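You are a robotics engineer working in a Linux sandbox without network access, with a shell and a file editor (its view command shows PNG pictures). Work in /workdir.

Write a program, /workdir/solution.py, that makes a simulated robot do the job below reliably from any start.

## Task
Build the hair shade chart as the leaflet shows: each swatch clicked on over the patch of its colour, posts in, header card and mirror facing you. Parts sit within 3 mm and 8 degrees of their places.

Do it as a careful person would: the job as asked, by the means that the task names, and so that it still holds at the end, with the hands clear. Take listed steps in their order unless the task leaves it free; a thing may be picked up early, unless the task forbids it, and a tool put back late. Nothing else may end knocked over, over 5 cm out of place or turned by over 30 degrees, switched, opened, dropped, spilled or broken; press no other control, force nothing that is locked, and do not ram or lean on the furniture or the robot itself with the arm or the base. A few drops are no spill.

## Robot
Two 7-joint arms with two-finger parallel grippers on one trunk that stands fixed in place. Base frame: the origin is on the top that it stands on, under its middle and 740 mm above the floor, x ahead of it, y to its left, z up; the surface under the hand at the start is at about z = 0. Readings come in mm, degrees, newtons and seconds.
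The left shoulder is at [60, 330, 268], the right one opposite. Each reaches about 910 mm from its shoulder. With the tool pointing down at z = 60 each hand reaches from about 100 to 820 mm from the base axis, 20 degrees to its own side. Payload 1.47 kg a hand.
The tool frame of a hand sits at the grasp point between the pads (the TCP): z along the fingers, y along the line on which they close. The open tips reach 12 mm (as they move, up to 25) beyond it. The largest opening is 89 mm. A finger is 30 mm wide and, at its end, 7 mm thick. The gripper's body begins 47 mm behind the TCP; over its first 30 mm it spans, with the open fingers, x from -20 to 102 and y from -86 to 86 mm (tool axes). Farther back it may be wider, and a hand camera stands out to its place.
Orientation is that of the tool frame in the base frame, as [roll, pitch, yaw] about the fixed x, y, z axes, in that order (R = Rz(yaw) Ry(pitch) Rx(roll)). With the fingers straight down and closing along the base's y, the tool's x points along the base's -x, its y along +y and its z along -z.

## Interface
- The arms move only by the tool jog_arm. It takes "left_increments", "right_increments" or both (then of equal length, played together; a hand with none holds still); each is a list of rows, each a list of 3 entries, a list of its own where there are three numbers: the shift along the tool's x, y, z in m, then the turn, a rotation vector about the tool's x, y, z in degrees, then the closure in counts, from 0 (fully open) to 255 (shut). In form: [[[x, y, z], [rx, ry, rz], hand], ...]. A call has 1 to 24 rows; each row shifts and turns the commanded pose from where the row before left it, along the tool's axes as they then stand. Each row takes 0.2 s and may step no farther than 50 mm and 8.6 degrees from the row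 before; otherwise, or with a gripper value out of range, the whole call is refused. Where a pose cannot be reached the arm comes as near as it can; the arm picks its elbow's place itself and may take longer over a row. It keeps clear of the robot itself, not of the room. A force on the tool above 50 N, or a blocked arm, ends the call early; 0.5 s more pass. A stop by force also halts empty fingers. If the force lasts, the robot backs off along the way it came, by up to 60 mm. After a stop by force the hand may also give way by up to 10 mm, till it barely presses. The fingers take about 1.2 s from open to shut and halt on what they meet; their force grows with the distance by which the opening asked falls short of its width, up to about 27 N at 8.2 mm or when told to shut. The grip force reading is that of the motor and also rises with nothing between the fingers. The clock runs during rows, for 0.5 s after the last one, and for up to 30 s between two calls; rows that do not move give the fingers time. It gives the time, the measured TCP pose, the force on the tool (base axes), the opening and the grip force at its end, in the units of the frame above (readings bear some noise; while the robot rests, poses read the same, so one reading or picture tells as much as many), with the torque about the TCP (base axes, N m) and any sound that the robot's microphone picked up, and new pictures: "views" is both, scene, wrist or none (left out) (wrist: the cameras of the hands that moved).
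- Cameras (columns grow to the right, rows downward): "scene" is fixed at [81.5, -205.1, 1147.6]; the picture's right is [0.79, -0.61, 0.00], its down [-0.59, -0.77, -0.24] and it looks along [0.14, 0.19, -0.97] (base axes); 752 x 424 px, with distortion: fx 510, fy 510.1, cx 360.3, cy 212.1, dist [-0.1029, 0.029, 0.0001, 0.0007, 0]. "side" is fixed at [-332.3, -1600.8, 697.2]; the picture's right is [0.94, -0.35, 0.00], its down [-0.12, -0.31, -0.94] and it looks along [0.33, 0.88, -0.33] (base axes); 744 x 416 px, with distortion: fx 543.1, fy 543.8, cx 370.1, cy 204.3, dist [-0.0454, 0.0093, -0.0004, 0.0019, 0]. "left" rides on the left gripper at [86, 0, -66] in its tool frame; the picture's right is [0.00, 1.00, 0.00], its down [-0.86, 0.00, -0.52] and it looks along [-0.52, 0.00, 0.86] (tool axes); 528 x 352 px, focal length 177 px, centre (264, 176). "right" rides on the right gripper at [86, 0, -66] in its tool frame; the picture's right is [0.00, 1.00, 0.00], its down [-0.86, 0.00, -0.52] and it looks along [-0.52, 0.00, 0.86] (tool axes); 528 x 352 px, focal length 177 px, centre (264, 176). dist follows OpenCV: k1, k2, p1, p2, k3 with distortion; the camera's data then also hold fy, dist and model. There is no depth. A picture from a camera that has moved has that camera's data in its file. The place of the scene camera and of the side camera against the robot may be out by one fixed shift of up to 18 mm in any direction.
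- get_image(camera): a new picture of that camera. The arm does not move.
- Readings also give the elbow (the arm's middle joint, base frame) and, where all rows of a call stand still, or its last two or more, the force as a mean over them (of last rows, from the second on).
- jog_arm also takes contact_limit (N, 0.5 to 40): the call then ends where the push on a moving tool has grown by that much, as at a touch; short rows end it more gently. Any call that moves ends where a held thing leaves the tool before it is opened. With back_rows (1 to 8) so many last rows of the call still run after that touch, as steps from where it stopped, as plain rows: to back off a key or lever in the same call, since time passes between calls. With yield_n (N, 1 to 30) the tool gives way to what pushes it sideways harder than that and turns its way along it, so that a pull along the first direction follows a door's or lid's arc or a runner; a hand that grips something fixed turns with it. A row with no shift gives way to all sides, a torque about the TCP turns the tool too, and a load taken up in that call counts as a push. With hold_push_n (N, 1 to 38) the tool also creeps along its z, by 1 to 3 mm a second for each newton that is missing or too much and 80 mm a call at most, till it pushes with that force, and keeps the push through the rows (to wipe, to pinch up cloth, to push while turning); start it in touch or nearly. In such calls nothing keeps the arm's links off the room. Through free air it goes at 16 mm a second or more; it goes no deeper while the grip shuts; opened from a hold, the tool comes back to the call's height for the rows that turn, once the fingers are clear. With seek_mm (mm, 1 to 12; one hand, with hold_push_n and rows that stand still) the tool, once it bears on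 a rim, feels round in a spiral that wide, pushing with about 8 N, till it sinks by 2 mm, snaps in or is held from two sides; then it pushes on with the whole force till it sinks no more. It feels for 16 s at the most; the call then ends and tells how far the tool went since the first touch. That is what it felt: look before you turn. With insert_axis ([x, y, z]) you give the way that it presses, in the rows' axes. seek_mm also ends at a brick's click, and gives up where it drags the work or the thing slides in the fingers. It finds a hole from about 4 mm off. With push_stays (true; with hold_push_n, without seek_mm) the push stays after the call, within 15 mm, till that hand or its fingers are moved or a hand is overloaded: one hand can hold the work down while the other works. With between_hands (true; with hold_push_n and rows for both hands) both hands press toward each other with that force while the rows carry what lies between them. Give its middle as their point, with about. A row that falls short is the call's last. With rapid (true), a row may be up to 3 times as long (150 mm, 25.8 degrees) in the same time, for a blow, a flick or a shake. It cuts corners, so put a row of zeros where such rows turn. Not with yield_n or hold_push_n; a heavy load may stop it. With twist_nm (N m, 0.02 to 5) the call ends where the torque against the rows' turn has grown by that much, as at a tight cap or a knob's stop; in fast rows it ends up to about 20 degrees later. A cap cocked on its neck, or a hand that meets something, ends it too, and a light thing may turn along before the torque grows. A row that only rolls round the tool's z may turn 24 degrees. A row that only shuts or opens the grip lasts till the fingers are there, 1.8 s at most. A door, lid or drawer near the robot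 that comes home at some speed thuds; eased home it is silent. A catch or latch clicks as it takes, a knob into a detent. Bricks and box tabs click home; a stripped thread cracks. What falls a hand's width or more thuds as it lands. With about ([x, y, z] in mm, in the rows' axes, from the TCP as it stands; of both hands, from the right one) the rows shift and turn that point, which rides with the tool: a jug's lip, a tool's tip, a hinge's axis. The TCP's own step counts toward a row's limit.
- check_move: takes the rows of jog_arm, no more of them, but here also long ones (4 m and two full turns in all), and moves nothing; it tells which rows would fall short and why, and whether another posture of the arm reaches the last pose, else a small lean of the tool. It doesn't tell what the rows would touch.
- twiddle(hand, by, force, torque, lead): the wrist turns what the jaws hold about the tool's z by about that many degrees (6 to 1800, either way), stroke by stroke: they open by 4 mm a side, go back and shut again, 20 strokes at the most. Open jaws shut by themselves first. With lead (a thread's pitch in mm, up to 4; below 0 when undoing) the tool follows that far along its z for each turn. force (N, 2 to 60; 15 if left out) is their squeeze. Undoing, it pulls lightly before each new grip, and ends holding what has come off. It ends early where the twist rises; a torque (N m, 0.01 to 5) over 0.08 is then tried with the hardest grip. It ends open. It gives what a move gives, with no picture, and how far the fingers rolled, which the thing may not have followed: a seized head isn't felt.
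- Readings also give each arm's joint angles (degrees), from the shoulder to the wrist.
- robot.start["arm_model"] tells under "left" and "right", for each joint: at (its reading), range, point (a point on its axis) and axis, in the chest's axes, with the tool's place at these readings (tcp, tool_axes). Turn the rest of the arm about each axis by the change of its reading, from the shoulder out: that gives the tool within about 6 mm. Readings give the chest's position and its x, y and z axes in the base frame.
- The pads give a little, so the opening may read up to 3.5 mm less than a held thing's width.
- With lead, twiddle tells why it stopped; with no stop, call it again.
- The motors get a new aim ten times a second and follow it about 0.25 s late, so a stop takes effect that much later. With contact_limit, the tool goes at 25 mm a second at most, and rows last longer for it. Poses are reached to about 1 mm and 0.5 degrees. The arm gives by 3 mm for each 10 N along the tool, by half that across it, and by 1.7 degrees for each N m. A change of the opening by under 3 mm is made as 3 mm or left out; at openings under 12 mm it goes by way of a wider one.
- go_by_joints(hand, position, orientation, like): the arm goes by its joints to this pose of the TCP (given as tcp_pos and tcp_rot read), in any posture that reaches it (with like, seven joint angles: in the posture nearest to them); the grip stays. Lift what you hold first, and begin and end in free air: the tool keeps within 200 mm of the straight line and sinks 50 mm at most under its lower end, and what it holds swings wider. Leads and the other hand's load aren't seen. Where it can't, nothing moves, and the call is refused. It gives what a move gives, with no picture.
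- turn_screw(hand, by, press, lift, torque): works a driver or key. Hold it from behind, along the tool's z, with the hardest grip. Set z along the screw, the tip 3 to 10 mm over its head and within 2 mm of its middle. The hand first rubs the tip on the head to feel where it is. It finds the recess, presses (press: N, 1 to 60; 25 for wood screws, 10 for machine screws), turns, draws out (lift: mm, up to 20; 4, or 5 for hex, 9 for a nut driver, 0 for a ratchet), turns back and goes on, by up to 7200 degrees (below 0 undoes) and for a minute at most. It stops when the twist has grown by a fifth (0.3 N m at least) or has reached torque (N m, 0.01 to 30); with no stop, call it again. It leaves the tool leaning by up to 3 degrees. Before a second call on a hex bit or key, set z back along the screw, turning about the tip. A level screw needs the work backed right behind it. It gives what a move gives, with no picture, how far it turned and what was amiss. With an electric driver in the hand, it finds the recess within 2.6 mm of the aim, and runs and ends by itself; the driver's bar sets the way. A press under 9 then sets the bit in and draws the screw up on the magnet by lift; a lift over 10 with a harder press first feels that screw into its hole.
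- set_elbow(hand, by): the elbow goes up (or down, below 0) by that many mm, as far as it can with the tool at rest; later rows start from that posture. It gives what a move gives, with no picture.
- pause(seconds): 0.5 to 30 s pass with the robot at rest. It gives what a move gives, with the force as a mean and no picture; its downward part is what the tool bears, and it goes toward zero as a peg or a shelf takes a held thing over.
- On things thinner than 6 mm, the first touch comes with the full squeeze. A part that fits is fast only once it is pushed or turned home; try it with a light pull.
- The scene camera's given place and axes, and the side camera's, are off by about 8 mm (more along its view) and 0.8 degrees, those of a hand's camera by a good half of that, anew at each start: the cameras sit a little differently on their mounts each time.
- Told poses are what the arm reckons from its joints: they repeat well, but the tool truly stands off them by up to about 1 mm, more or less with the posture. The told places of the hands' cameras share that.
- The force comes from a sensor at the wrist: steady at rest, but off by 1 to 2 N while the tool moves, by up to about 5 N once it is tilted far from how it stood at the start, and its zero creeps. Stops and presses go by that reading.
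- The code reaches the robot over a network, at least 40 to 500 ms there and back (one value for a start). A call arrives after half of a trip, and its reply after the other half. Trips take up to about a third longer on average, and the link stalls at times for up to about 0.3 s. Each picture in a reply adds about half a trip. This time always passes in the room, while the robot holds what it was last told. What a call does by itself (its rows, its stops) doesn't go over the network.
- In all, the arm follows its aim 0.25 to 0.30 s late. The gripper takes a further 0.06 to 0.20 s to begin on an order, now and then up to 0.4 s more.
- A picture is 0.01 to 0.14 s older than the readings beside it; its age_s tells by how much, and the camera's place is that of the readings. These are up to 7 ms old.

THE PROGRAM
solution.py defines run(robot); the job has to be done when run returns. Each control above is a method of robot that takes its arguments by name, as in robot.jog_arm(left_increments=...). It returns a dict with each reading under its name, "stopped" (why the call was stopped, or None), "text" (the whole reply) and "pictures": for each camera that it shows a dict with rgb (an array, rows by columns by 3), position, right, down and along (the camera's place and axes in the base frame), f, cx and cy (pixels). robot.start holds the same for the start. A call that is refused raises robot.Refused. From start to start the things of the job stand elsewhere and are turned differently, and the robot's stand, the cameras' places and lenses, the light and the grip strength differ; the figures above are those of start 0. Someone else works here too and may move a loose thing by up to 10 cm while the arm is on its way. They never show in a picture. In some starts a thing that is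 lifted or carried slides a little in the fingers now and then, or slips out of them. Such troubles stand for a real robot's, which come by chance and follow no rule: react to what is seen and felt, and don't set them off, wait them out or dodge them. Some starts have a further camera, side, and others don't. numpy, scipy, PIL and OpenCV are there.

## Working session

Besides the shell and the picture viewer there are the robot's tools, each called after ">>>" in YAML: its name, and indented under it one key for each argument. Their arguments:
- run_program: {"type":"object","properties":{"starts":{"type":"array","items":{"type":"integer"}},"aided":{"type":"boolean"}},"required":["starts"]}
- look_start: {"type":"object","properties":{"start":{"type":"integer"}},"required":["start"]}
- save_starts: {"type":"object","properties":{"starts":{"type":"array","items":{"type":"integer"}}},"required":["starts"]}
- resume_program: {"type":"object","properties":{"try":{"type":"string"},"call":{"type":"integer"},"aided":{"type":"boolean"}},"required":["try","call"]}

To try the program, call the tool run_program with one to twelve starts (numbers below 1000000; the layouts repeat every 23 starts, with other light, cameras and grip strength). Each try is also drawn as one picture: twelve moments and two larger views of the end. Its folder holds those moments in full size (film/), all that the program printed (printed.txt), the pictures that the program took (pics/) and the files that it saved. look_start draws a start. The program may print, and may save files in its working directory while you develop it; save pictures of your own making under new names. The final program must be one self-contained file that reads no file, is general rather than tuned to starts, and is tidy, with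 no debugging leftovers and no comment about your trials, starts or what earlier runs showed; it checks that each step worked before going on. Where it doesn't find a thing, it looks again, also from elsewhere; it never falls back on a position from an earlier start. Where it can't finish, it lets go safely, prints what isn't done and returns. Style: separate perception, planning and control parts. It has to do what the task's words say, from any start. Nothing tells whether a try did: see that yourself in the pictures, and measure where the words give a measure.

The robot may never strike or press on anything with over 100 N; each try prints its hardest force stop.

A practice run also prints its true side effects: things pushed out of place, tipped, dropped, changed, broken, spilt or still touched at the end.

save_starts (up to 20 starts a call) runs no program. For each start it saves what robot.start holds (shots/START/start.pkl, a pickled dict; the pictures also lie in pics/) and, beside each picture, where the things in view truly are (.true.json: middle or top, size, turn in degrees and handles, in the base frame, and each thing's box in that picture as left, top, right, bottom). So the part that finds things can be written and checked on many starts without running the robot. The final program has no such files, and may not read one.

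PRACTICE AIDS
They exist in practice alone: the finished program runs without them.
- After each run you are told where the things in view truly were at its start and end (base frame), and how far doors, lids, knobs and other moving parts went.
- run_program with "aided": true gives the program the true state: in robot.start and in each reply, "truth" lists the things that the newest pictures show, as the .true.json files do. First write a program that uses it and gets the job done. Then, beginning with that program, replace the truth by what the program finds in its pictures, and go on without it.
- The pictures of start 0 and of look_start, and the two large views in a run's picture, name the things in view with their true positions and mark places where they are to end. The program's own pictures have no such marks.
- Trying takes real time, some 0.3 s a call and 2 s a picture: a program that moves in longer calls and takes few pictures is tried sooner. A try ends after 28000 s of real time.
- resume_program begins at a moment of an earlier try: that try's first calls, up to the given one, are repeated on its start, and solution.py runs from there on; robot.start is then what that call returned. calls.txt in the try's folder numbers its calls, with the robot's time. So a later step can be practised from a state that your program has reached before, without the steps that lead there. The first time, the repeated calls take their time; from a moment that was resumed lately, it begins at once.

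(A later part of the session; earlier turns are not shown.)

```bash
cd /workdir && cat src/g_grips.py src/h_control.py
```

```text
# ---- gripping and carrying parts --------------------------------------------

class Grip:
    """A pinch on a part: at the origin of a frame, along its y, with the hand leaning about that line."""

    def __init__(self, frame, width, lean, cost, play=15):
        self.tool = frame @ turn(y=lean) @ DOWN @ shift(z=10 - finger_tip(width))
        self.width, self.cost = width, cost + (lean / 12) ** 2
        self.skew = np.eye(4)  # how the part may turn as the fingers close on it
        self.tolerance = 2.5  # how far from the width they may come to rest
        self.opening, self.release = (width + play, max(width + 8, 16)) if width else (0, 0)

    def hover(self, pose, rise=None):
        """The tool backed away from the part; by default until it is above all small things."""
        tool = pose @ self.tool
        tip = carry(tool, (0, 0, finger_tip(self.width)))
        way_out = unit([0, 0, 1] - tool[2, 1] * tool[:3, 1])  # upwards along the pads
        return shift(*way_out * (max(60, (122 - tip[2]) / way_out[2]) if rise is None else rise)) @ tool


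def grips(frame, width, leans, cost=0.0, play=15):
    """Pinches with the camera on either side."""
    return [Grip(frame @ turn(z=yaw), width, lean, cost, play) for yaw in (0, 180) for lean in leans]


def lowest_corner(lean):
    """Where the leaning fingers reach lowest, in the frame of their grip."""
    return carry(turn(y=lean), (15 * np.sign(lean), 0, -10))


def swatch_grips(leans, cost=0.0, play=15):
    """The head is held by its sides, with the fingertips just above its underside."""
    return [grip for lean in leans for grip in grips(shift(z=3 - lowest_corner(lean)[2]) @ turn(z=90), 26, [lean], cost, play)]


def post_grips(yaw, width, cost):
    """The column is held by the middle of the fingers or, where room is scarce, by their leading halves."""
    frame = shift(z=72) @ turn(z=yaw)
    return grips(frame, width, LEANS, cost) + [Grip(frame @ turn(z=side) @ shift(9 * np.sign(lean), 0, 8), width, lean, cost + 5, 10)
                                               for side in (0, 180) for lean in LEANS[1:]]


def touches(spot, cost):
    """The tips of the shut fingers on the origin of a frame."""
    return [Grip(spot @ turn(z=yaw) @ shift(*-lowest_corner(lean)), 0, lean, cost)
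            for lean in LEANS[:7] for yaw in range(0, 360, 45)]


LEANS = (0, 15, -15, 28, -28, 40, -40, 52)
GRIPS = {
    SWATCH: swatch_grips(LEANS) + swatch_grips(LEANS[:5], cost=8, play=8),
    POST: post_grips(0, 16, cost=0) + post_grips(90, 20, cost=1),
    MIRROR: grips(shift(*DISC[:3, 3]) @ turn(z=90), 58, LEANS) + grips(DISC @ shift(z=10), 8, LEANS, cost=6, play=24),
    CARD: [grip for along in (0, -40, 40) for grip in grips(shift(along, 0, 66), 5, LEANS[:5], abs(along) / 5, play=27)]}
PRESSES = touches(shift(z=18), 0)  # on a swatch's head
DRAGS = PRESSES + touches(shift(0, -32, 14), 14)  # on its head or on its hair
FEET = [(x, y, 6, 9) for x, y in grid((-8, 8), (-8, 8))]
FILLINGS = {SWATCH: beads((0, 0, 9), (0, -50, 9), 15),
            POST: np.r_[beads((0, 0, 30), (0, 0, 96), 13), FEET],
            MIRROR: np.r_[[(*DISC[:3, 3], 30), (0, 0, 28, 12)], FEET],
            CARD: np.concatenate([beads((-102, 0, z), (102, 0, z), 8) for z in (6, 42, 79)])}
LIFTS = {SWATCH: 52, POST: 52, MIRROR: 52, CARD: 105}  # how high above its place a part is carried


# Where a fallen part can be pinched: a frame with the fingers closing along y, the width, and spots (x, z) of the faces.
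HEAD_SIDE, HEAD_TOP = [grid(np.linspace(-12, 12, 9), np.linspace(-high, high, 9)) for high in (8, 12)]
COLUMN = grid((-6, 0, 6), np.linspace(-10, 10, 5))
PINCHES = {SWATCH: ((shift(z=9) @ turn(z=90), 26, HEAD_SIDE), (shift(z=9), 26, HEAD_SIDE), (shift(z=9) @ turn(x=90), 18, HEAD_TOP)),
           POST: [(shift(z=z) @ turn(z=yaw), width, COLUMN) for z in (76, 36) for yaw, width in ((0, 16), (90, 20))],
           MIRROR: ((DISC @ turn(z=90), 58, grid(np.linspace(-3, 3, 5), (-3, 0, 3))),
                    (shift(z=6) @ turn(z=90), 29.6, grid(np.linspace(-14, 14, 9), (-5, 0, 5))))}
OVERHANGS = {MIRROR: 58}  # the width that the fingers have to rise past when they leave a part
# The tilts at which a fallen part is let go, the best first.  A swatch that lies on its side or upside down is first
# stood on its head's end, and a mirror on its face is first laid on its back.  Some tilts leave it to settle by itself.
RIGHTINGS = {SWATCH: ([np.eye(4), turn(x=-35)], [turn(x=-98), turn(x=-90) @ turn(z=10), turn(x=-90) @ turn(z=-10)]),
             POST: ([np.eye(4)],), MIRROR: ([np.eye(4)], [turn(x=-125)])}


def load_of(solid, held):
    """Spheres in the tool frame that fill a part which sits in the hand with a pose."""
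    return np.c_[carry(held, FILLINGS[solid][:, :3]), FILLINGS[solid][:, 3]]


@dataclass
class Reach:
    """How a hand comes down on a part and lifts it."""
    cost: float
    postures: np.ndarray  # from hovering (first) by the grip to the lifted part (last)


@dataclass
class Transfer:
    cost: float
    arm: Arm
    grip: Grip
    goal: np.ndarray
    pick: Reach
    place: Reach


class Errand:
    """Plans how a part gets to its goal: directly, or by way of a stop where it is gripped anew."""

    EASY = 18.0  # a transfer that costs no more is taken as it is
    RISKY = 75.0  # one that costs more is a last resort

    def __init__(self, planner, part, failed=()):
        self.planner, self.world, self.part, self.failed = planner, planner.world, part, list(failed)
        self.reaches = {}
        self.parkings = {arm: planner.parkings(planner.other(arm)) for arm in planner.arms}

    def reach(self, arm, grip, pose, opening):
        key = arm, grip, pose.tobytes(), opening
        if key not in self.reaches:
            self.reaches[key] = self.find_reach(arm, grip, pose, opening)
        return self.reaches[key]

    def find_reach(self, arm, grip, pose, opening):
        part, board = self.part, self.world.board
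        top, bottom = grip.hover(pose), grip.hover(pose, 0)
        tools = np.array([shift(*share * (top - bottom)[:3, 3]) @ bottom for share in (1, 0.7, 0.45, 0.2, 0)]
                         + [shift(z=share * LIFTS[part.solid]) @ bottom for share in (0.5, 1)])
        edges = carry(pose, part.solid.samples[::2, :3])
        touched = [part, board] if edges[:, 2].min() > SOCKET_FLOOR - 2 else [part]
        holders = touched + [thing for thing in self.world.things if thing.gap(edges).min() < 4]
        load, best = load_of(part.solid, inverse(grip.tool)) if grip.width else None, None
        for elbow in ELBOWS:
            if best and best.cost <= abs(elbow) / 12:
                break
            postures, good = arm.solve(tools, arm.seeds(tools, elbow))
            if good.all() and np.ptp(postures, axis=0).max() < 60:
                clear = min(self.planner.clearance(arm, postures[:5], opening, None, touched, alone=True).min(),
                            self.planner.clearance(arm, postures[5:], grip.width, load, holders, alone=True).min() + 5,
                            self.planner.room(arm, postures[::2], self.parkings[arm]).min(1).max() - 30)
                cost = abs(elbow) / 12 + 2 * max(0, 9 - clear) + 0.5 * max(0, 25 - arm.slack(postures).min())
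                if clear > 1 and (not best or cost < best.cost):
                    best = Reach(cost, postures)
        return best

    def direct(self, start, goals, choices, limit=np.inf):
        """The cheapest transfer from a pose to one of some goals; None if there is none within a cost."""
        options = [(grip.cost + 6 * self.failed.count((arm, grip)) + np.linalg.norm(start[:3, 3] - arm.foot) / 400, arm, grip)
                   for arm in self.planner.arms for grip in choices]
        best = None
        for cost, arm, grip in sorted(options, key=lambda option: option[0]):
            pick = cost < limit and self.reach(arm, grip, start @ grip.skew, grip.opening)
            for goal in goals if pick and cost + pick.cost < limit else ():
                place = self.reach(arm, grip, goal, grip.release)
                total = cost + pick.cost + place.cost if place else np.inf
                if total < limit:
                    best, limit = Transfer(total, arm, grip, goal, pick, place), total
        return best

    def room_around(self, places, level=0):
        """The free distance around places on the table or on the board, the part itself aside."""
        points = np.c_[places[:, :2], np.full(len(places), level + 9)]
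        return np.minimum(self.world.room(points, level, self.part), self.planner.trunk_gap(points))

    def free_stops(self, tilt=np.eye(4)):
        """Poses of the part with room all round, those near it and near the board first."""
        places = grid(*[np.arange(low, high, 30) for low, high in zip(self.world.outline.min(0), self.world.outline.max(0))])
        room = np.minimum(self.room_around(places), cdist(places, [arm.foot[:2] for arm in self.planner.arms]).min(1) - 150)
        away = cdist(places, [self.part.pose[:2, 3], self.world.board.pose[:2, 3]]).sum(1)
        spots = []
        for index in np.argsort(away - 8 * np.minimum(room, 90)):
            if room[index] > 55 and all(np.linalg.norm(places[index] - spot) > 90 for spot in spots):
                spots.append(places[index])
        return [flat(*spot, heading(self.part.pose) + yaw) @ resting(self.part.solid, tilt)
                for spot in spots[:8] for yaw in (0, 45, -45, 90, -90, 135, -135, 180)]

    def drag_stops(self):
        """Poses to which the part can be dragged in a straight line, the roomiest first."""
        part, stops = self.part, []
        level = BOARD_TOP if part.corners[:, 2].min() > 12 else 0
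        outline, middle = carry(part.pose, part.solid.samples[::5, :3])[:, :2], carry(part.pose, part.solid.middle)[:2]
        room = self.room_around(outline, level).min()
        for step in np.concatenate([circle(length, 16) for length in (15, 30, 55, 80)]):
            rooms = [self.room_around(outline + share * step, level).min() for share in np.linspace(0.2, 1, 5)]
            borne = not level or self.world.board.gap(np.r_[middle + step, BOARD_TOP / 2]) < -8
            if borne and min(rooms) > min(room - (3 if part.fallen else 0.5), 8):
                luck = self.planner.chance.exponential(6 * len(self.failed[1:]))
                stops.append((np.linalg.norm(step) / 5 - rooms[-1] + luck, shift(*step) @ part.pose))
        return [stop for _, stop in sorted(stops, key=itemgetter(0))]

    def detour(self, best, stops, choices, goals=None):
        """A much cheaper transfer than the best so far, to a stop from where the part is easy to take to its goals, or just to take."""
        limit = best.cost - 5 if best else np.inf
        for stop in stops:
            if limit < self.EASY:
                break
            first = self.direct(self.part.pose, [stop], choices, limit)
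            if first and self.direct(stop, goals or [stop], GRIPS[self.part.solid], self.EASY - 4):
                best, limit = first, first.cost - 5
        return best

    def best_pinch(self, start, end, frame, width, face, lean, play):
        """The grip with a lean that covers most of a face, with the hand clear at the start and at the end; else None."""
        options = [Grip(frame @ turn(y=lean) @ shift(aside, 0, back) @ turn(y=-lean), width, lean, (15 - play) / 2, play)
                   for aside, back in grid((0, -6, 6, -12, 12, -16, 16), np.arange(-2, 25, 1.5))]
        tools = np.array([grip.tool for grip in options])
        on_pads = (face - tools[:, None, :3, 3]) @ tools[:, :3, :3] - [0, 0, finger_tip(width) - 16]
        covered = (np.abs(on_pads[..., ::2]) < (14, 15)).all(2).mean(1)
        hand = np.r_[hand_spheres(width + 2), hand_spheres(width + play)]
        needed = hand[:, 3] + np.where(hand[:, 3] < 6, 2, 5)
        for index in np.argsort(-covered, kind='stable')[:np.count_nonzero(covered > 0.06)]:
            centres = carry(tools[index], hand[:, :3])
            first, last = carry(start, centres), carry(end, centres)
            if ((np.minimum(first[:, 2], last[:, 2]) > needed).all() and (self.part.solid.gap(centres) > hand[:, 3] - 0.5).all()
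                    and (np.minimum(self.world.gap(first, [self.part]), self.planner.trunk_gap(first) - 9) > needed).all()):
                options[index].cost += 20 * (1 - covered[index]) + 2 / covered[index] - 2
                return options[index]
        return None

    def pinches(self, start, end, frame, width, spots, plays):
        """Grips on one pair of faces that can take the part from one pose to another."""
        face, found = carry(frame, np.insert(spots, 1, 0, axis=1)), []
        for pinch in (frame, frame @ turn(z=180)):
            first, last = (np.degrees(np.arctan2(*(pose @ pinch)[2, [0, 2]])) for pose in (start, end))
            for lean, play in grid((0, -15, 15, -25, 25, -33, 33, -45, 45, -56, 56), plays):
                last_lean = (first + lean - last + 180) % 360 - 180
                grip = abs(last_lean) < 86 and self.best_pinch(start, end, pinch @ turn(y=first), width, face, lean, play)
                if grip:
                    grip.cost += (last_lean / 16) ** 2 + self.planner.chance.exponential(3 * len(self.failed[1:]))
                    grip.release = max(grip.release, OVERHANGS.get(self.part.solid, 0) + 8)
                    found.append(grip)
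        return found

    def turning_grips(self, start, tilt):
        """Grips that can take the part from a pose and set it on the table with a tilt.

        Where the faces to be pinched stand askew, the fingers may also close level.  They
        then turn the part, or hold it by its edges, so that it rights itself when let go.
        """
        end, found = resting(self.part.solid, tilt), []
        for frame, width, spots in PINCHES[self.part.solid]:
            upwards = (start @ frame)[2, :3]
            if abs(upwards[1]) < 0.65 and abs((end @ frame)[2, 1]) < 0.01:
                found += self.pinches(start, end, frame, width, spots, (15, 8))
                roll = np.degrees(np.arcsin(upwards[1]))
                skew = frame @ turn(*roll * unit(np.cross(upwards, (0, 1, 0)))) @ inverse(frame)
                for grip in self.pinches(start @ skew, end, frame, width, spots, [15]) if abs(roll) > 8 else ():
                    grip.skew, grip.cost, grip.tolerance = skew, grip.cost + abs(roll) / 8, 2.5 + abs(roll) / 5
                    grip.release += 7
                    found.append(grip)
        return sorted(found, key=lambda grip: grip.cost)[:12]

    def righting(self, start):
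        """A transfer that leaves a fallen part on the table, upright or nearer to it; None if there is none."""
        best = None
        for tilts in RIGHTINGS[self.part.solid]:
            for tilt in tilts:
                limit = best.cost if best else np.inf
                best = self.direct(start, self.free_stops(tilt), self.turning_grips(start, tilt), limit) or best
            if best and best.cost < self.RISKY:
                break
        return best

    def can_take(self, pose, tilt):
        return any(self.reach(arm, grip, pose @ grip.skew, grip.opening)
                   for grip in self.turning_grips(pose, tilt) for arm in self.planner.arms)

    def shifting(self, tilt):
        """A transfer that takes a fallen part as it lies to where it can be righted; None if there is none."""
        choices = self.turning_grips(self.part.pose, tilt)
        for stop in self.free_stops(tilt):
            first = self.direct(self.part.pose, [stop], choices)
            if first and self.righting(stop):
                return first
        return None

    def freeing(self, tilt):
        """A drag that takes a fallen part to where the fingers fit round it; None if there is none."""
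        start, solid = self.part.pose, self.part.solid
        above = shift(z=100) @ shift(*(start @ PINCHES[solid][0][0])[:3, 3])
        depth = solid.entry((inverse(start) @ above)[:3, 3], -start[2, :3])
        choices = touches(inverse(start) @ above @ shift(z=-depth), 0)
        for stop in self.drag_stops():
            first = self.direct(start, [stop], choices)
            if first and self.can_take(stop, tilt):
                return first
        return None

    def recovery(self):
        """The next transfer of a fallen part; None if there is none."""
        start = self.part.pose
        tilt = max(LYING[self.part.solid], key=lambda tilt: tilt[2, :3] @ start[2, :3])
        return self.righting(start) or (self.shifting if self.can_take(start, tilt) else self.freeing)(tilt)

    def plan(self, goals):
        """The next transfer of the part; None if it cannot be brought to any of the goals."""
        solid, start = self.part.solid, self.part.pose
        if self.part.fitted:
            return self.direct(start, [start], PRESSES)
        if solid is CARD:
            return self.direct(start, goals, GRIPS[CARD])
        if self.part.fallen:
            return self.recovery()
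        best = self.detour(self.direct(start, goals, GRIPS[solid]), self.free_stops(), GRIPS[solid], goals)
        if not best or best.cost > self.EASY + 5:
            best = self.detour(best, self.free_stops(), self.turning_grips(start, np.eye(4)), goals)
        return self.detour(best, self.drag_stops(), DRAGS) if solid is SWATCH else best


# =============================================================================
# Control
# =============================================================================


class Trouble(Exception):
    """A step did not work out; what it was after may be tried again."""


class Hand:
    """Moves one arm and reads its sensors."""

    WIDTHS, COUNTS = (0, 4.8, 15.6, 26.4, 36.4, 54.4, 71.6, OPEN), (255, 240, 210, 180, 150, 100, 50, 0)

    def __init__(self, rig, arm):
        self.rig, self.arm, self.side = rig, arm, arm.side
        self.closure = 0
        self.camera_error = np.eye(4)
        self.aim = self.pose  # the pose that the arm was last told

    def reading(self, name):
        return np.array(self.rig.reply[f'{self.side}_{name}'], float)

    @property
    def pose(self):
        pose = shift(*self.reading('tcp_pos'))
        pose[:3, :3] = Rotation.from_euler('xyz', self.reading('tcp_rot'), degrees=True).as_matrix()
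        return pose

    def go_by_joints(self, posture):
        """Go straight by the joints; tells whether the robot took the call."""
        goal = self.arm.tool(posture[None])[0]
        angles = Rotation.from_matrix(goal[:3, :3]).as_euler('xyz', degrees=True)
        try:
            stopped = self.rig.call('go_by_joints', hand=self.side, position=goal[:3, 3].tolist(),
                                    orientation=angles.tolist(), like=posture.tolist())['stopped']
        except self.rig.robot.Refused:
            return False
        self.aim = self.pose if stopped else goal
        if stopped:
            raise Trouble(f'the {self.side} arm was stopped on its way')
        return True

    def go(self, posture):
        """Go to a posture.  Where the robot refuses, go part of the way, and the rest by rows; turn back if they fall short."""
        for share in (0.5, 0.5, None):
            if self.go_by_joints(posture):
                return
            if share:
                self.go_by_joints(self.arm.posture + share * (posture - self.arm.posture))
        start = self.aim
        steps = int(np.abs(posture - self.arm.posture).sum() / 3) + 2
        if not self.follow(self.arm.tool(np.linspace(self.arm.posture, posture, steps)[1:])):
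            self.feel(start)
            raise Trouble(f'the {self.side} arm cannot get to where it should')

    def jog(self, steps, **options):
        """Play rows of jog_arm, each given as a shift and a rotation vector."""
        rows = [[(step[:3] / 1000).tolist(), step[3:].tolist(), self.closure] for step in steps]
        return self.rig.call('jog_arm', **{f'{self.side}_increments': rows}, **options)

    def follow(self, poses, **options):
        """Go through poses that lie close together; tells whether the hand got to the last without being stopped."""
        steps = [untwist(inverse(before) @ after) for before, after in zip([self.aim, *poses], poses)]
        arrived = all(not self.jog(steps[first:first + 24], **options)['stopped'] for first in range(0, len(steps), 24))
        arrived = arrived and not any('out of reach' in key for key in self.rig.reply) and apart(self.pose, poses[-1])[0] < 5
        self.aim = poses[-1] if arrived else self.pose
        return arrived

    def feel(self, goal, stride=30.0, **options):
        """Go straight towards a pose; tells whether the hand got there."""
        step = untwist(inverse(self.aim) @ goal)
        count = int(max(np.linalg.norm(step[:3]) / stride, np.linalg.norm(step[3:]) / 6)) + 1
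        return self.follow([self.aim @ twist(step * (done + 1) / count) for done in range(count)], **options)

    def move(self, goal, stride=30.0, **options):
        if not self.feel(goal, stride, **options):
            raise Trouble(f'the {self.side} hand was stopped')

    def push(self, force, steps, **options):
        """Play rows while pushing straight down, then aim at where the hand has come to; gives the last upward force."""
        reply = self.jog(steps, hold_push_n=force, insert_axis=(-self.aim[2, :3]).tolist(), **options)
        reached, self.aim = self.reading('force')[2], self.pose
        if not reply['stopped']:
            self.go_by_joints(self.arm.posture)
        return reached

    def press(self, force, **options):
        return self.push(force, np.zeros((8, 6)), **options)

    def set_opening(self, width):
        closure = int(np.interp(width, self.WIDTHS, self.COUNTS))
        if closure != self.closure:
            self.closure = closure
            self.jog(np.zeros((1, 6)))

    def picture(self):
        shot = self.rig.robot.get_image(camera=self.side)['pictures'][self.side]
        return self.rig.picture(shot, self)


class Rig:
    """The robot: both hands, and the planner that keeps them clear."""

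    def __init__(self, robot, world):
        self.robot, self.reply = robot, robot.start
        self.sounds = ''  # what has been heard since this was last cleared
        arms = [Arm(side, robot.start) for side in ('left', 'right')]
        self.hands = {arm: Hand(self, arm) for arm in arms}
        self.planner = Planner(world, arms)
        self.take(robot.start)

    def take(self, reply):
        self.reply, self.sounds = reply, self.sounds + str(reply.get('heard', ''))
        for arm, hand in self.hands.items():
            arm.posture, arm.opening = hand.reading('joint angles'), float(hand.reading('gripper_width'))
        return reply

    def call(self, name, **arguments):
        return self.take(getattr(self.robot, name)(**arguments))

    def picture(self, shot, hand=None):
        """Make a picture from a shot of a hand's camera, or of a fixed one."""
        spheres = [arm.spheres_now(0, 6 if other is hand else 7) for arm, other in self.hands.items()]
        pieces = [carry(other.pose, corners) for arm, other in self.hands.items() for corners in hand_pieces(arm.opening)]
        return Picture(shot, hand and hand.side, np.concatenate([MAST, *spheres]), pieces,
                       hand.camera_error if hand else np.eye(4))

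    def overview(self):
        return self.picture(self.robot.get_image(camera='scene')['pictures']['scene'])

    def travel(self, plan):
        """Take the steps that a function plans, planning anew where the robot strays; tells whether there was a way."""
        for _ in range(4):
            steps = plan()
            if not steps:
                break
            for done, (arm, posture) in enumerate(steps, 1):
                self.hands[arm].go(posture)
                if done == len(steps):
                    return True
                if self.planner.travel(posture, arm.posture) > 20:
                    break
        return False

    def bring(self, arm, *postures, room=60):
        """Bring an arm to the first of some postures, with room around all of them."""
        if not self.travel(partial(self.planner.moves, arm, postures, room)):
            raise Trouble(f'there is no clear way for the {arm.side} arm')
```

```bash
cd /workdir && cat src/i_lookout.py src/j_job.py
```

```text
class Lookout:
    """Moves the hands' cameras about and keeps the world up to date."""

    def __init__(self, rig, world):
        self.rig, self.planner, self.world = rig, rig.planner, world
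        self.missing = []  # parts that were sought in vain
        self.overview = rig.picture(rig.robot.start['pictures']['scene'])  # shows the leaflet where the world has it

    def rise(self):
        """Take the hands straight up, and keep them above everything on the table."""
        self.world.floor = self.world.TALLEST
        for hand in self.rig.hands.values():
            hand.feel(shift(z=max(0, self.world.floor + 40 - hand.pose[2, 3])) @ hand.pose)

    def visit(self, view):
        """A picture from a viewpoint; None if it cannot be reached."""
        hand = self.rig.hands[view.arm]
        try:
            hand.set_opening(OPEN)
            self.rig.bring(view.arm, view.posture, room=120)
        except Trouble:
            return None
        return hand.picture()

    def scan(self, spots=None):
        """Pictures from on high until each spot, by default of the whole table, has been seen from two places."""
        if spots is None:
            spots = grid(np.arange(-150, 900, 35), np.arange(-850, 851, 35), [0])
            spots = spots[cdist(spots, [arm.foot for arm in self.planner.arms]).min(1) < 780]

        def near(eye):
            return np.linalg.norm(spots[:, :2] - eye[:2], axis=1) < 430

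        def gain(view):
            seen = sum((shown * (1 + (np.linalg.norm(eye - view.camera[:3, 3]) < 140)) for eye, shown in covered), 0)
            return (sights[view] * wanted * np.maximum(2 - seen, 0)).sum() - self.planner.travel(view.posture, view.arm.posture) / 20

        sights = {view: self.planner.in_sight(view, spots) & near(view.camera[:3, 3]) for view in self.planner.high_viewpoints()}
        pictures, covered = [], []
        while sights and len(pictures) < 14:
            wanted = self.world.inside(spots) > 10
            view = max(sights, key=gain)
            if gain(view) < 15:
                break
            del sights[view]
            picture = self.visit(view)
            if picture:
                self.world.widen(picture)
                pictures.append(picture)
                covered.append((picture.eye, picture.shows(picture.project(spots)) & near(picture.eye)))
        return pictures

    def look_at(self, points, count, arms=None, distances=(230, 300), slants=(15, 35), front=None):
        """Pictures of some points from directions that differ as much as they can; from their front, if they have one."""
        def merit(view):
            novelty = min([apart(view.camera, picture.pose)[1] for picture in pictures] + [120])
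            return novelty - self.planner.travel(view.posture, view.arm.posture) / 4 - view.camera[2, 3] / 10

        views, pictures = self.planner.viewpoints_on(points, arms or self.planner.arms, distances, slants), []
        views = [view for view in views if front is None or unit(view.camera[:3, 3] - points.mean(0)) @ front > 0.35] or views
        for _ in range(count + 3):
            if views and len(pictures) < count:
                view = max(views, key=merit)
                views.remove(view)
                pictures += filter(None, [self.visit(view)])
        return pictures

    def calibrate(self, pictures):
        """Find how each camera sits on its hand, and correct the pictures and the board's pose."""
        board, steps = self.world.board, []
        for hand in self.rig.hands.values():
            own = [picture for picture in pictures if picture.side == hand.side]
            error, pose, met = calibrate(board.pose, own)
            if met > 0.7:
                hand.camera_error = error
                steps.append(untwist(inverse(board.pose) @ pose))
                for picture in own:
                    picture.mount(error)
        if steps:
            board.pose = board.pose @ twist(np.mean(steps, 0))

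    def find_furniture(self, pictures):
        """Start the world anew with the board, the leaflet, and the rack with the card."""
        world = self.world
        pose = find_board(world, pictures)
        if pose is None:
            raise Trouble('the board was not found')
        world.board = Thing('board', BOARD, pose)
        world.things = [world.board]
        self.calibrate(pictures)
        for name, solid in (('leaflet', LEAFLET), ('rack', RACK)):
            pose = find_large(world, pictures, solid)
            if pose is None:
                raise Trouble(f'the {name} was not found')
            world.things.append(Thing(name, solid, pose))
        world.leaflet, world.rack = world.things[1:]
        pose = find_racked_card(world, pictures)
        if pose is None:
            raise Trouble('the header card was not found')
        world.things.append(Thing('header card', CARD, pose))

    def survey(self):
        """Find everything on the table; gives the pictures that were taken."""
        world, start = self.world, self.rig.robot.start['pictures']
        pictures = [self.rig.picture(start[hand.side], hand) for hand in self.rig.hands.values()]
        for picture in pictures + [self.overview]:
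            world.widen(picture)
        self.rise()
        for attempts_left in (2, 1, 0):
            pictures += self.scan()
            try:
                self.find_furniture(pictures)
            except Trouble:
                if attempts_left:
                    continue
                raise
            parts = find_parts(world, pictures)
            if len(parts) == sum(PART_COUNTS.values()):
                break
        world.things += parts
        world.things += find_clutter(world, pictures)
        world.floor = 0
        spots = carry(world.board.pose, [(*patch, BOARD_TOP) for patch in PATCHES + POST_SOCKETS])
        for arm in self.planner.arms:
            pictures += self.look_at(spots, 3, [arm])
        self.calibrate(pictures)
        for part in parts:
            part.pose = refine(part.solid, part.pose, pictures, reaches=FINE, others=world.besides(part))[0]
            part.colour = colour_of(part.solid, part.pose, pictures)
        return pictures

    def look_around(self, place, reach, distances):
        """Three pictures of the table around a place."""
        pictures = self.look_at(place * [1, 1, 0] + grid((-reach, 0, reach), (-reach, 0, reach), [10]), 3, distances=distances)
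        for picture in pictures:
            register(self.world, picture)
        return pictures

    def locate(self, part, lost):
        """Seek a part around its last place, then everywhere; gives its pose, or None, and the pictures.

        A faint find counts where the part was before, or if both searches make it.
        Other parts whose places turn out to be empty are added to the lost ones.
        """
        world, guess, faint = self.world, replace(part), []
        for around in (carry(part.pose, part.solid.middle), None):
            pictures = self.scan() if around is None else self.look_around(around, 90, (280, 350))
            for closer in (False, True):
                lost += world.missed_in(pictures)
                world.things = world.besides(*lost)
                guess.pose, met = find_stray(world, pictures, guess, around)
                needed = 0.6 if alike(guess.pose, part.pose, 4, 8) else 0.68 if closer else 0.8
                if met > needed and (closer or not guess.fallen):
                    return guess.pose, pictures
                if not closer:
                    around = carry(guess.pose, part.solid.middle)
                    pictures = self.look_around(around, 40, (190, 240)) + pictures[:3]
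            faint += [guess.pose] * bool(met > 0.5)
        return guess.pose if len(faint) == 2 and alike(*faint, 4, 8) else None, pictures

    def locate_card(self):
        """Seek the card in its rack and at the posts; gives its pose, or None, and the pictures."""
        world = self.world
        for slot, find in ((world.rack.pose @ CARD_SLOT, find_racked_card), (world.board.pose @ CARD_SEAT, find_dropped_card)):
            pictures = self.look_at(carry(slot, CARD.corners), 3, distances=(300, 380), slants=(35, 50), front=-slot[:3, 1])
            for picture in pictures:
                register(world, picture)
            pose = find(world, pictures)
            if pose is not None:
                break
        return pose, pictures

    def leaflet_moved(self):
        return sameness(self.world.leaflet, self.overview, self.rig.overview()) < 0.3

    def locate_leaflet(self):
        world, leaflet = self.world, self.world.leaflet
        self.rise()
        world.things.remove(leaflet)
        pose = find_large(world, self.scan(), LEAFLET)
        leaflet.pose = leaflet.pose if pose is None else pose
        world.things.append(leaflet)
        world.floor, self.overview = 0, self.rig.overview()

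    def search(self, lost):
        """Find loose parts again; those that are not found are dropped from the world."""
        world, lost = self.world, list(lost)
        world.things, world.floor = world.besides(*lost), POST_HEIGHT + 25
        while lost:
            part = lost[0]
            pose, pictures = self.locate_card() if part.solid is CARD else self.locate(part, lost)
            if pose is not None and part.solid is SWATCH and pose[2, 2] > 0.8:
                colour = colour_of(SWATCH, pose, pictures)
                part = min((other for other in lost + self.missing if other.solid is SWATCH),
                           key=lambda other: np.linalg.norm((other.colour - colour) * [0.3, 1, 1]))
            lost, self.missing = ([other for other in parts if other is not part] for parts in (lost, self.missing))
            part.pose, part.seen, part.fitted = part.pose if pose is None else pose, pose, False
            (self.missing if pose is None else world.things).append(part)
        world.floor = 0

    def confirm(self, part, picture):
        """Check in a close picture that a part and its neighbours are still where they were, else find them."""
        world, pose = self.world, part.pose
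        lost = world.missed_in([picture])
        if part.solid is CARD:
            pose = refine(CARD, pose, [picture], (2, 1, 0, 2, 0, 0.5), FINE, pose, world.besides(part))[0]
        elif picture.shows(picture.project(part.corners)).mean() > 0.6:
            turns = (0, 90) if part.solid is POST and not part.fallen else (0,)
            others = world.before(part, [picture]) if part.fallen else world.besides(part)
            pose, met = best_turn(part.solid, pose, [picture], turns, others=others)
            lost += [part] * bool(met < (0.4 if part.fallen else 0.55) and part not in lost)
        if lost:
            self.search(lost)
            return False
        part.pose, planned = pose, part.pose
        return alike(pose, planned, 6, 8)

    def inspect(self, parts):
        """Look at fitted parts from several sides, and find again those that do not sit in their places."""
        pictures = self.look_at(np.concatenate([part.corners for part in parts]), 3, distances=(300, 380))
        for picture in pictures:
            register(self.world, picture)
        self.search([part for part in parts if not sits(self.world, part, pictures)])


class Fitter:
    """Picks parts up and fits them to the board."""

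    TOUCH = 5.0  # the force in N that counts as meeting something

    def __init__(self, rig, world, lookout):
        self.rig, self.planner, self.world, self.lookout = rig, rig.planner, world, lookout
        self.hand = self.part = self.grip = None  # the hand at work, if any, and what it is after
        self.held = None  # the part's pose in the tool frame

    # ---- handling

    def approach(self, part, transfer):
        """Bring the fingers down to a part; tells whether things stood as the plan has them."""
        hand, grip = self.rig.hands[transfer.arm], transfer.grip
        hand.set_opening(grip.opening)
        self.rig.bring(hand.arm, *transfer.pick.postures[::2], room=100)
        if not part.fitted and not self.lookout.confirm(part, hand.picture()):
            return False
        self.hand, self.part, self.grip, self.held, self.rig.sounds = hand, part, grip, inverse(grip.tool), ''
        part.pose = part.pose @ grip.skew
        hand.move(grip.hover(part.pose))
        goal = grip.hover(part.pose, 0 if grip.width else 4)
        arrived = hand.feel(goal, contact_limit=self.TOUCH) or (part.fallen and alike(hand.pose, goal, 4, 5))
        if self.lookout.leaflet_moved():
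            self.let_go()
            self.lookout.locate_leaflet()
            return False
        if not arrived:
            raise Trouble(f'the fingers met something on their way to the {part.name}')
        return True

    def lift(self):
        hand, part = self.hand, self.part
        hand.set_opening(0)
        if abs(hand.arm.opening - self.grip.width) > self.grip.tolerance:
            raise Trouble(f'the fingers did not close on the {part.name}')
        self.world.things.remove(part)
        hand.arm.load = load_of(part.solid, self.held)
        self.bring_part(shift(z=LIFTS[part.solid]) @ hand.aim @ self.held, stride=15)

    def holds(self):
        return self.hand.arm.load is not None and self.hand.arm.opening > 0.6 * self.grip.width

    def listen(self):
        self.part.clicked = self.rig.sounds.rfind('snap') > self.rig.sounds.rfind('pop')

    def check_hold(self):
        self.part.pose = self.hand.pose @ self.held
        self.listen()
        if not self.holds():
            raise Trouble(f'the {self.part.name} slipped out')

    def bring_part(self, pose, **options):
        """Move the held part straight to a pose; tells whether it got there untouched."""
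        arrived = self.hand.feel(pose @ inverse(self.held), **options)
        self.check_hold()
        return arrived

    def set_down(self):
        """Lower the held part until it rests on something."""
        pose = self.hand.aim @ self.held
        self.bring_part(shift(z=-2 - carry(pose, self.part.solid.corners)[:, 2].min()) @ pose, contact_limit=3)

    def let_go(self):
        """Open the fingers and back away from the part."""
        hand, part, grip = self.hand, self.part, self.grip
        hand.set_opening(max(grip.release, hand.arm.opening))
        if part not in self.world.things:
            self.world.things.append(part)
        hand.arm.load = self.hand = None
        hand.feel(shift(*(grip.hover(part.pose) - grip.hover(part.pose, 0))[:3, 3]) @ hand.aim)
        self.listen()

    def give_up(self, transfer):
        """After a trouble, put back what the hand holds and get it clear."""
        if self.hand:
            self.part.pose = self.hand.pose @ self.held
            with suppress(Trouble):
                self.check_hold()
                self.bring_part(shift(z=max(0, transfer.goal[2, 3] + LIFTS[self.part.solid] - self.part.pose[2, 3])) @ self.part.pose)
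                self.rig.bring(transfer.arm, *transfer.pick.postures[::-2])
            with suppress(Trouble):
                self.check_hold()
                self.set_down()
            self.let_go()

    def drag(self, goal):
        """Press on the part with the fingertips and draw it along."""
        hand, part, start = self.hand, self.part, self.part.pose
        hand.feel(shift(z=-9) @ hand.aim, stride=2, contact_limit=3)
        hand.push(5, np.tile(np.r_[(goal - start)[:3, 3] @ hand.aim[:3, :3], 0, 0, 0] / 20, (20, 1)))
        part.pose = hand.pose @ self.held
        self.let_go()
        self.lookout.search([part])
        if alike(part.pose, start, 5, 5):
            raise Trouble(f'the {part.name} did not follow the fingers')

    # ---- sighting

    def post_watcher(self):
        """Bring the free hand to where its camera sees the held part from the side; None if it cannot get there."""
        busy, part = self.hand.arm, self.part
        arm, closing = self.planner.other(busy), self.hand.pose[:3, 1]
        spots = carry(part.pose, part.solid.corners * [1, 1, 0.5])
        views = self.planner.viewpoints_on(spots, [arm], (200, 270, 340), (45, 60))

        def merit(view):
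            sight = view.camera[:3, 3] - part.pose[:3, 3]
            return abs(unit(sight) @ closing) - np.linalg.norm(sight) / 800

        self.rig.hands[arm].set_opening(OPEN)
        for view in sorted(views, key=merit, reverse=True):
            room = self.planner.room(busy, [busy.posture], [view.posture]).min()
            if room > 45 and self.rig.travel(partial(self.planner.route, arm, view.posture)):
                return self.rig.hands[arm]
        return None

    def sight(self, watcher=None):
        """Measure how the held part stands to the board; tells whether it showed well."""
        part, pictures = self.part, [hand.picture() for hand in (self.hand, watcher) if hand]
        tool = [register(self.world, picture, part) for picture in pictures][0] @ self.hand.pose
        pose, met = fit_in_hand(part.solid, tool @ inverse(self.grip.tool), tool, pictures)
        if met > 0.5:
            part.pose, self.held = pose, inverse(self.hand.pose) @ pose
        return met > 0.6

    def allow_for_slide(self, goal):
        """Go above the goal in a posture that suits the way the part has come to sit in the fingers."""
        arm, self.grip = self.hand.arm, copy(self.grip)
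        self.grip.tool, arm.load = inverse(self.held), load_of(self.part.solid, self.held)
        place = Errand(self.planner, self.part).reach(arm, self.grip, goal, self.grip.release)
        if place is None:
            raise Trouble(f'the {self.part.name} has slid too far in the fingers')
        self.rig.bring(arm, *place.postures[::-2])
        self.check_hold()

    # ---- fitting

    def insert(self, goal, attempt):
        """Sight the part above its goal and make attempts, the later ones a little to the side.

        A swatch is first sighted by its own hand's camera alone.
        """
        if self.part.solid is SWATCH and self.sight() and attempt(goal):
            return
        watcher = None
        for aside in ((0, 0), (0, 0), *circle(1.5, 4)):
            self.bring_part(shift(z=LIFTS[self.part.solid]) @ goal)
            watcher = watcher or self.post_watcher()
            self.sight(watcher)
            if not alike(self.held, inverse(self.grip.tool), 20, 8):
                self.allow_for_slide(goal)
                watcher = self.post_watcher()
                self.sight(watcher)
            if attempt(goal @ shift(*aside)):
                return
        raise Trouble(f'the {self.part.name} did not go into its place')

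    def click_on(self, goal):
        """Lower a swatch onto its peg, feeling for it if need be, and press it home; tells whether it went on."""
        def height():
            self.check_hold()
            return self.part.pose[2, 3] - goal[2, 3]

        self.bring_part(shift(z=PEG_HEIGHT + 2) @ goal, contact_limit=self.TOUCH)
        self.bring_part(shift(z=-1) @ goal, stride=2, contact_limit=self.TOUCH)
        if height() > PEG_HEIGHT / 2:
            self.hand.press(24, seek_mm=4)
        if height() < PEG_HEIGHT / 2 and not self.part.clicked:
            self.hand.press(24)
        return height() < 1.5 or self.part.clicked

    def press_home(self):
        """Press with the shut fingers on a swatch that sits on its peg but was not heard to click."""
        pressed = abs(self.hand.press(30)) > 22
        self.let_go()
        self.part.clicked = pressed

    def plug_in(self, goal):
        """Lower the foot of a post or of the mirror into its socket; tells whether it went in."""
        self.bring_part(shift(z=BOARD_TOP - SOCKET_FLOOR + 6) @ goal, contact_limit=self.TOUCH)
        self.bring_part(shift(z=-2) @ goal, stride=3, contact_limit=8)
        return self.part.pose[2, 3] < goal[2, 3] + 4

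    def lead_in(self, mouth, watcher):
        """Lead the card into the tops of the grooves, one corner after the other; tells whether it went freely."""
        def tipped(along, height, angle):
            return mouth @ shift(along - 108, 0, height) @ turn(y=-angle) @ shift(108)

        for height in (10, 5):
            self.bring_part(tipped(2.5, height, 4), stride=10)
            self.sight(watcher)
        unloaded = self.hand.reading('wrist_torque')
        for step in ((2.5, -4, 4), (2.5, -9, 4), (-3, -9, 4), (-3, -9, 1.2), (-3, -9, 0), (0, -12, 0), (0, -18, 0)):
            self.bring_part(tipped(*step), stride=4, contact_limit=3)
            if np.linalg.norm(self.hand.reading('wrist_torque') - unloaded) > 0.17:
                self.bring_part(shift(z=mouth[2, 3] + 20 - self.part.pose[2, 3]) @ self.part.pose, stride=10)
                return False
        return True

    def slide_in(self, goal):
        """Bring the card down between the posts."""
        watcher = self.post_watcher()
        if not watcher:
            raise Trouble('no camera can be brought to face the header card')
        if not any(self.lead_in(goal @ shift(z=POST_HEIGHT - GROOVE_FLOOR), watcher) for _ in range(4)):
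            raise Trouble('the header card did not go into the grooves')
        self.bring_part(shift(z=3) @ goal, stride=4, contact_limit=8)
        self.bring_part(shift(z=-1) @ goal, stride=2, contact_limit=2)

    def deliver(self, transfer, final):
        """Carry the held part to the goal of a transfer, leave it there and see how it stands."""
        part, upright = self.part, not self.part.fallen
        self.lift()
        self.rig.bring(transfer.arm, *transfer.place.postures[::-2])
        self.check_hold()
        if not final:
            self.set_down()
        elif part.solid is CARD:
            self.slide_in(transfer.goal)
        else:
            self.insert(transfer.goal, self.click_on if part.solid is SWATCH else self.plug_in)
        part.pose = transfer.goal
        self.let_go()
        if final and part.solid is not CARD:
            picture = self.rig.hands[transfer.arm].picture()
            register(self.world, picture)
            if not sits(self.world, part, [picture]):
                raise Trouble(f'the {part.name} does not sit in its place')
        elif not final and not upright:
            self.lookout.search([part])

    def carry_out(self, part, transfer, goals):
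        if not self.approach(part, transfer):
            return
        if part.fitted:
            self.press_home()
        elif transfer.grip.width:
            self.deliver(transfer, any(transfer.goal is goal for goal in goals))
        else:
            self.drag(transfer.goal)

    def fit(self, part, goals):
        """Bring a part to one of its goal poses, trying again after each trouble."""
        failed = []
        self.lookout.search([part] if part not in self.world.things else [])
        for _ in range(16):
            if part not in self.world.things:
                raise Trouble(f'the {part.name} is lost')
            for goal in goals:
                if alike(part.pose, goal, *((8, 15) if part.clicked else (3, 6))):
                    part.pose, part.fitted = goal, True
            if part.fitted and (part.clicked or part.solid is not SWATCH):
                return
            transfer = Errand(self.planner, part, failed).plan(goals)
            if transfer is None:
                raise Trouble(f'no hand can bring the {part.name} to its place')
            try:
                self.carry_out(part, transfer, goals)
            except Trouble:
                failed.append((transfer.arm, transfer.grip))
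                self.give_up(transfer)
                self.lookout.search([part])
        raise Trouble(f'the {part.name} could not be fitted')


# =============================================================================
# The job
# =============================================================================


def list_steps(world, pictures):
    """Each part with the poses in which it may end, in the leaflet's order."""
    board = world.board.pose
    swatches, posts, cards, mirrors = ([thing for thing in world.things if thing.solid is solid]
                                       for solid in (SWATCH, POST, CARD, MIRROR))
    patches = np.array([colour_at(carry(board, PATCH_SPOTS + [*patch, 0]), pictures) for patch in PATCHES])
    pegs = pair_colours(np.array([swatch.colour for swatch in swatches]), patches)
    steps = []
    for peg, swatch in sorted(zip(pegs, swatches), key=lambda pair: pair[0]):
        swatch.name = f'swatch for patch {peg + 1}'
        steps.append((swatch, [board @ shift(*PEGS[peg], BOARD_TOP)]))
    posts.sort(key=lambda post: carry(inverse(board), post.pose[:3, 3])[0])
    steps += [(post, [board @ shift(*socket, SOCKET_FLOOR) @ turn(z=yaw) for yaw in (0, 180)])
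              for post, socket in zip(posts, POST_SOCKETS)]
    steps += [(card, [board @ CARD_SEAT]) for card in cards]
    return steps + [(mirror, [board @ shift(*MIRROR_SOCKET, SOCKET_FLOOR)]) for mirror in mirrors]


def build(fitter, steps):
    """Fit the parts that are not yet in their places, going on past those that fail; look them over, and mend once."""
    parts = [part for part, _ in steps]
    for _ in range(2):
        for part, goals in steps:
            posts_in = sum(other.fitted for other in parts if other.solid is POST) == len(POST_SOCKETS)
            if not part.fitted and (posts_in or part.solid is not CARD):
                try:
                    fitter.fit(part, goals)
                except Trouble as trouble:
                    print(f'Trouble: {trouble}.')
        if any(part.fitted for part in parts):
            fitter.lookout.inspect([part for part in parts if part.fitted])
        if all(part.fitted for part in parts):
            return


def run(robot):
    world = World()
    rig = Rig(robot, world)
    lookout = Lookout(rig, world)
    fitter = Fitter(rig, world, lookout)
    try:
        steps = list_steps(world, lookout.survey())
        for stage in ((SWATCH,), (SWATCH, POST), (SWATCH, POST, CARD, MIRROR)):
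            build(fitter, [(part, goals) for part, goals in steps if part.solid in stage])
    except Trouble as trouble:
        print(f'Not done: {trouble}.')
        return
    left = [part.name for part, _ in steps if not part.fitted]
    left += [f'a {KINDS[solid][0]} that was not found' for solid, count in PART_COUNTS.items()
             for _ in range(count - sum(part.solid is solid for part, _ in steps))]
    print(f'Not fitted: {", ".join(left)}.' if left else 'The chart is built.')
```

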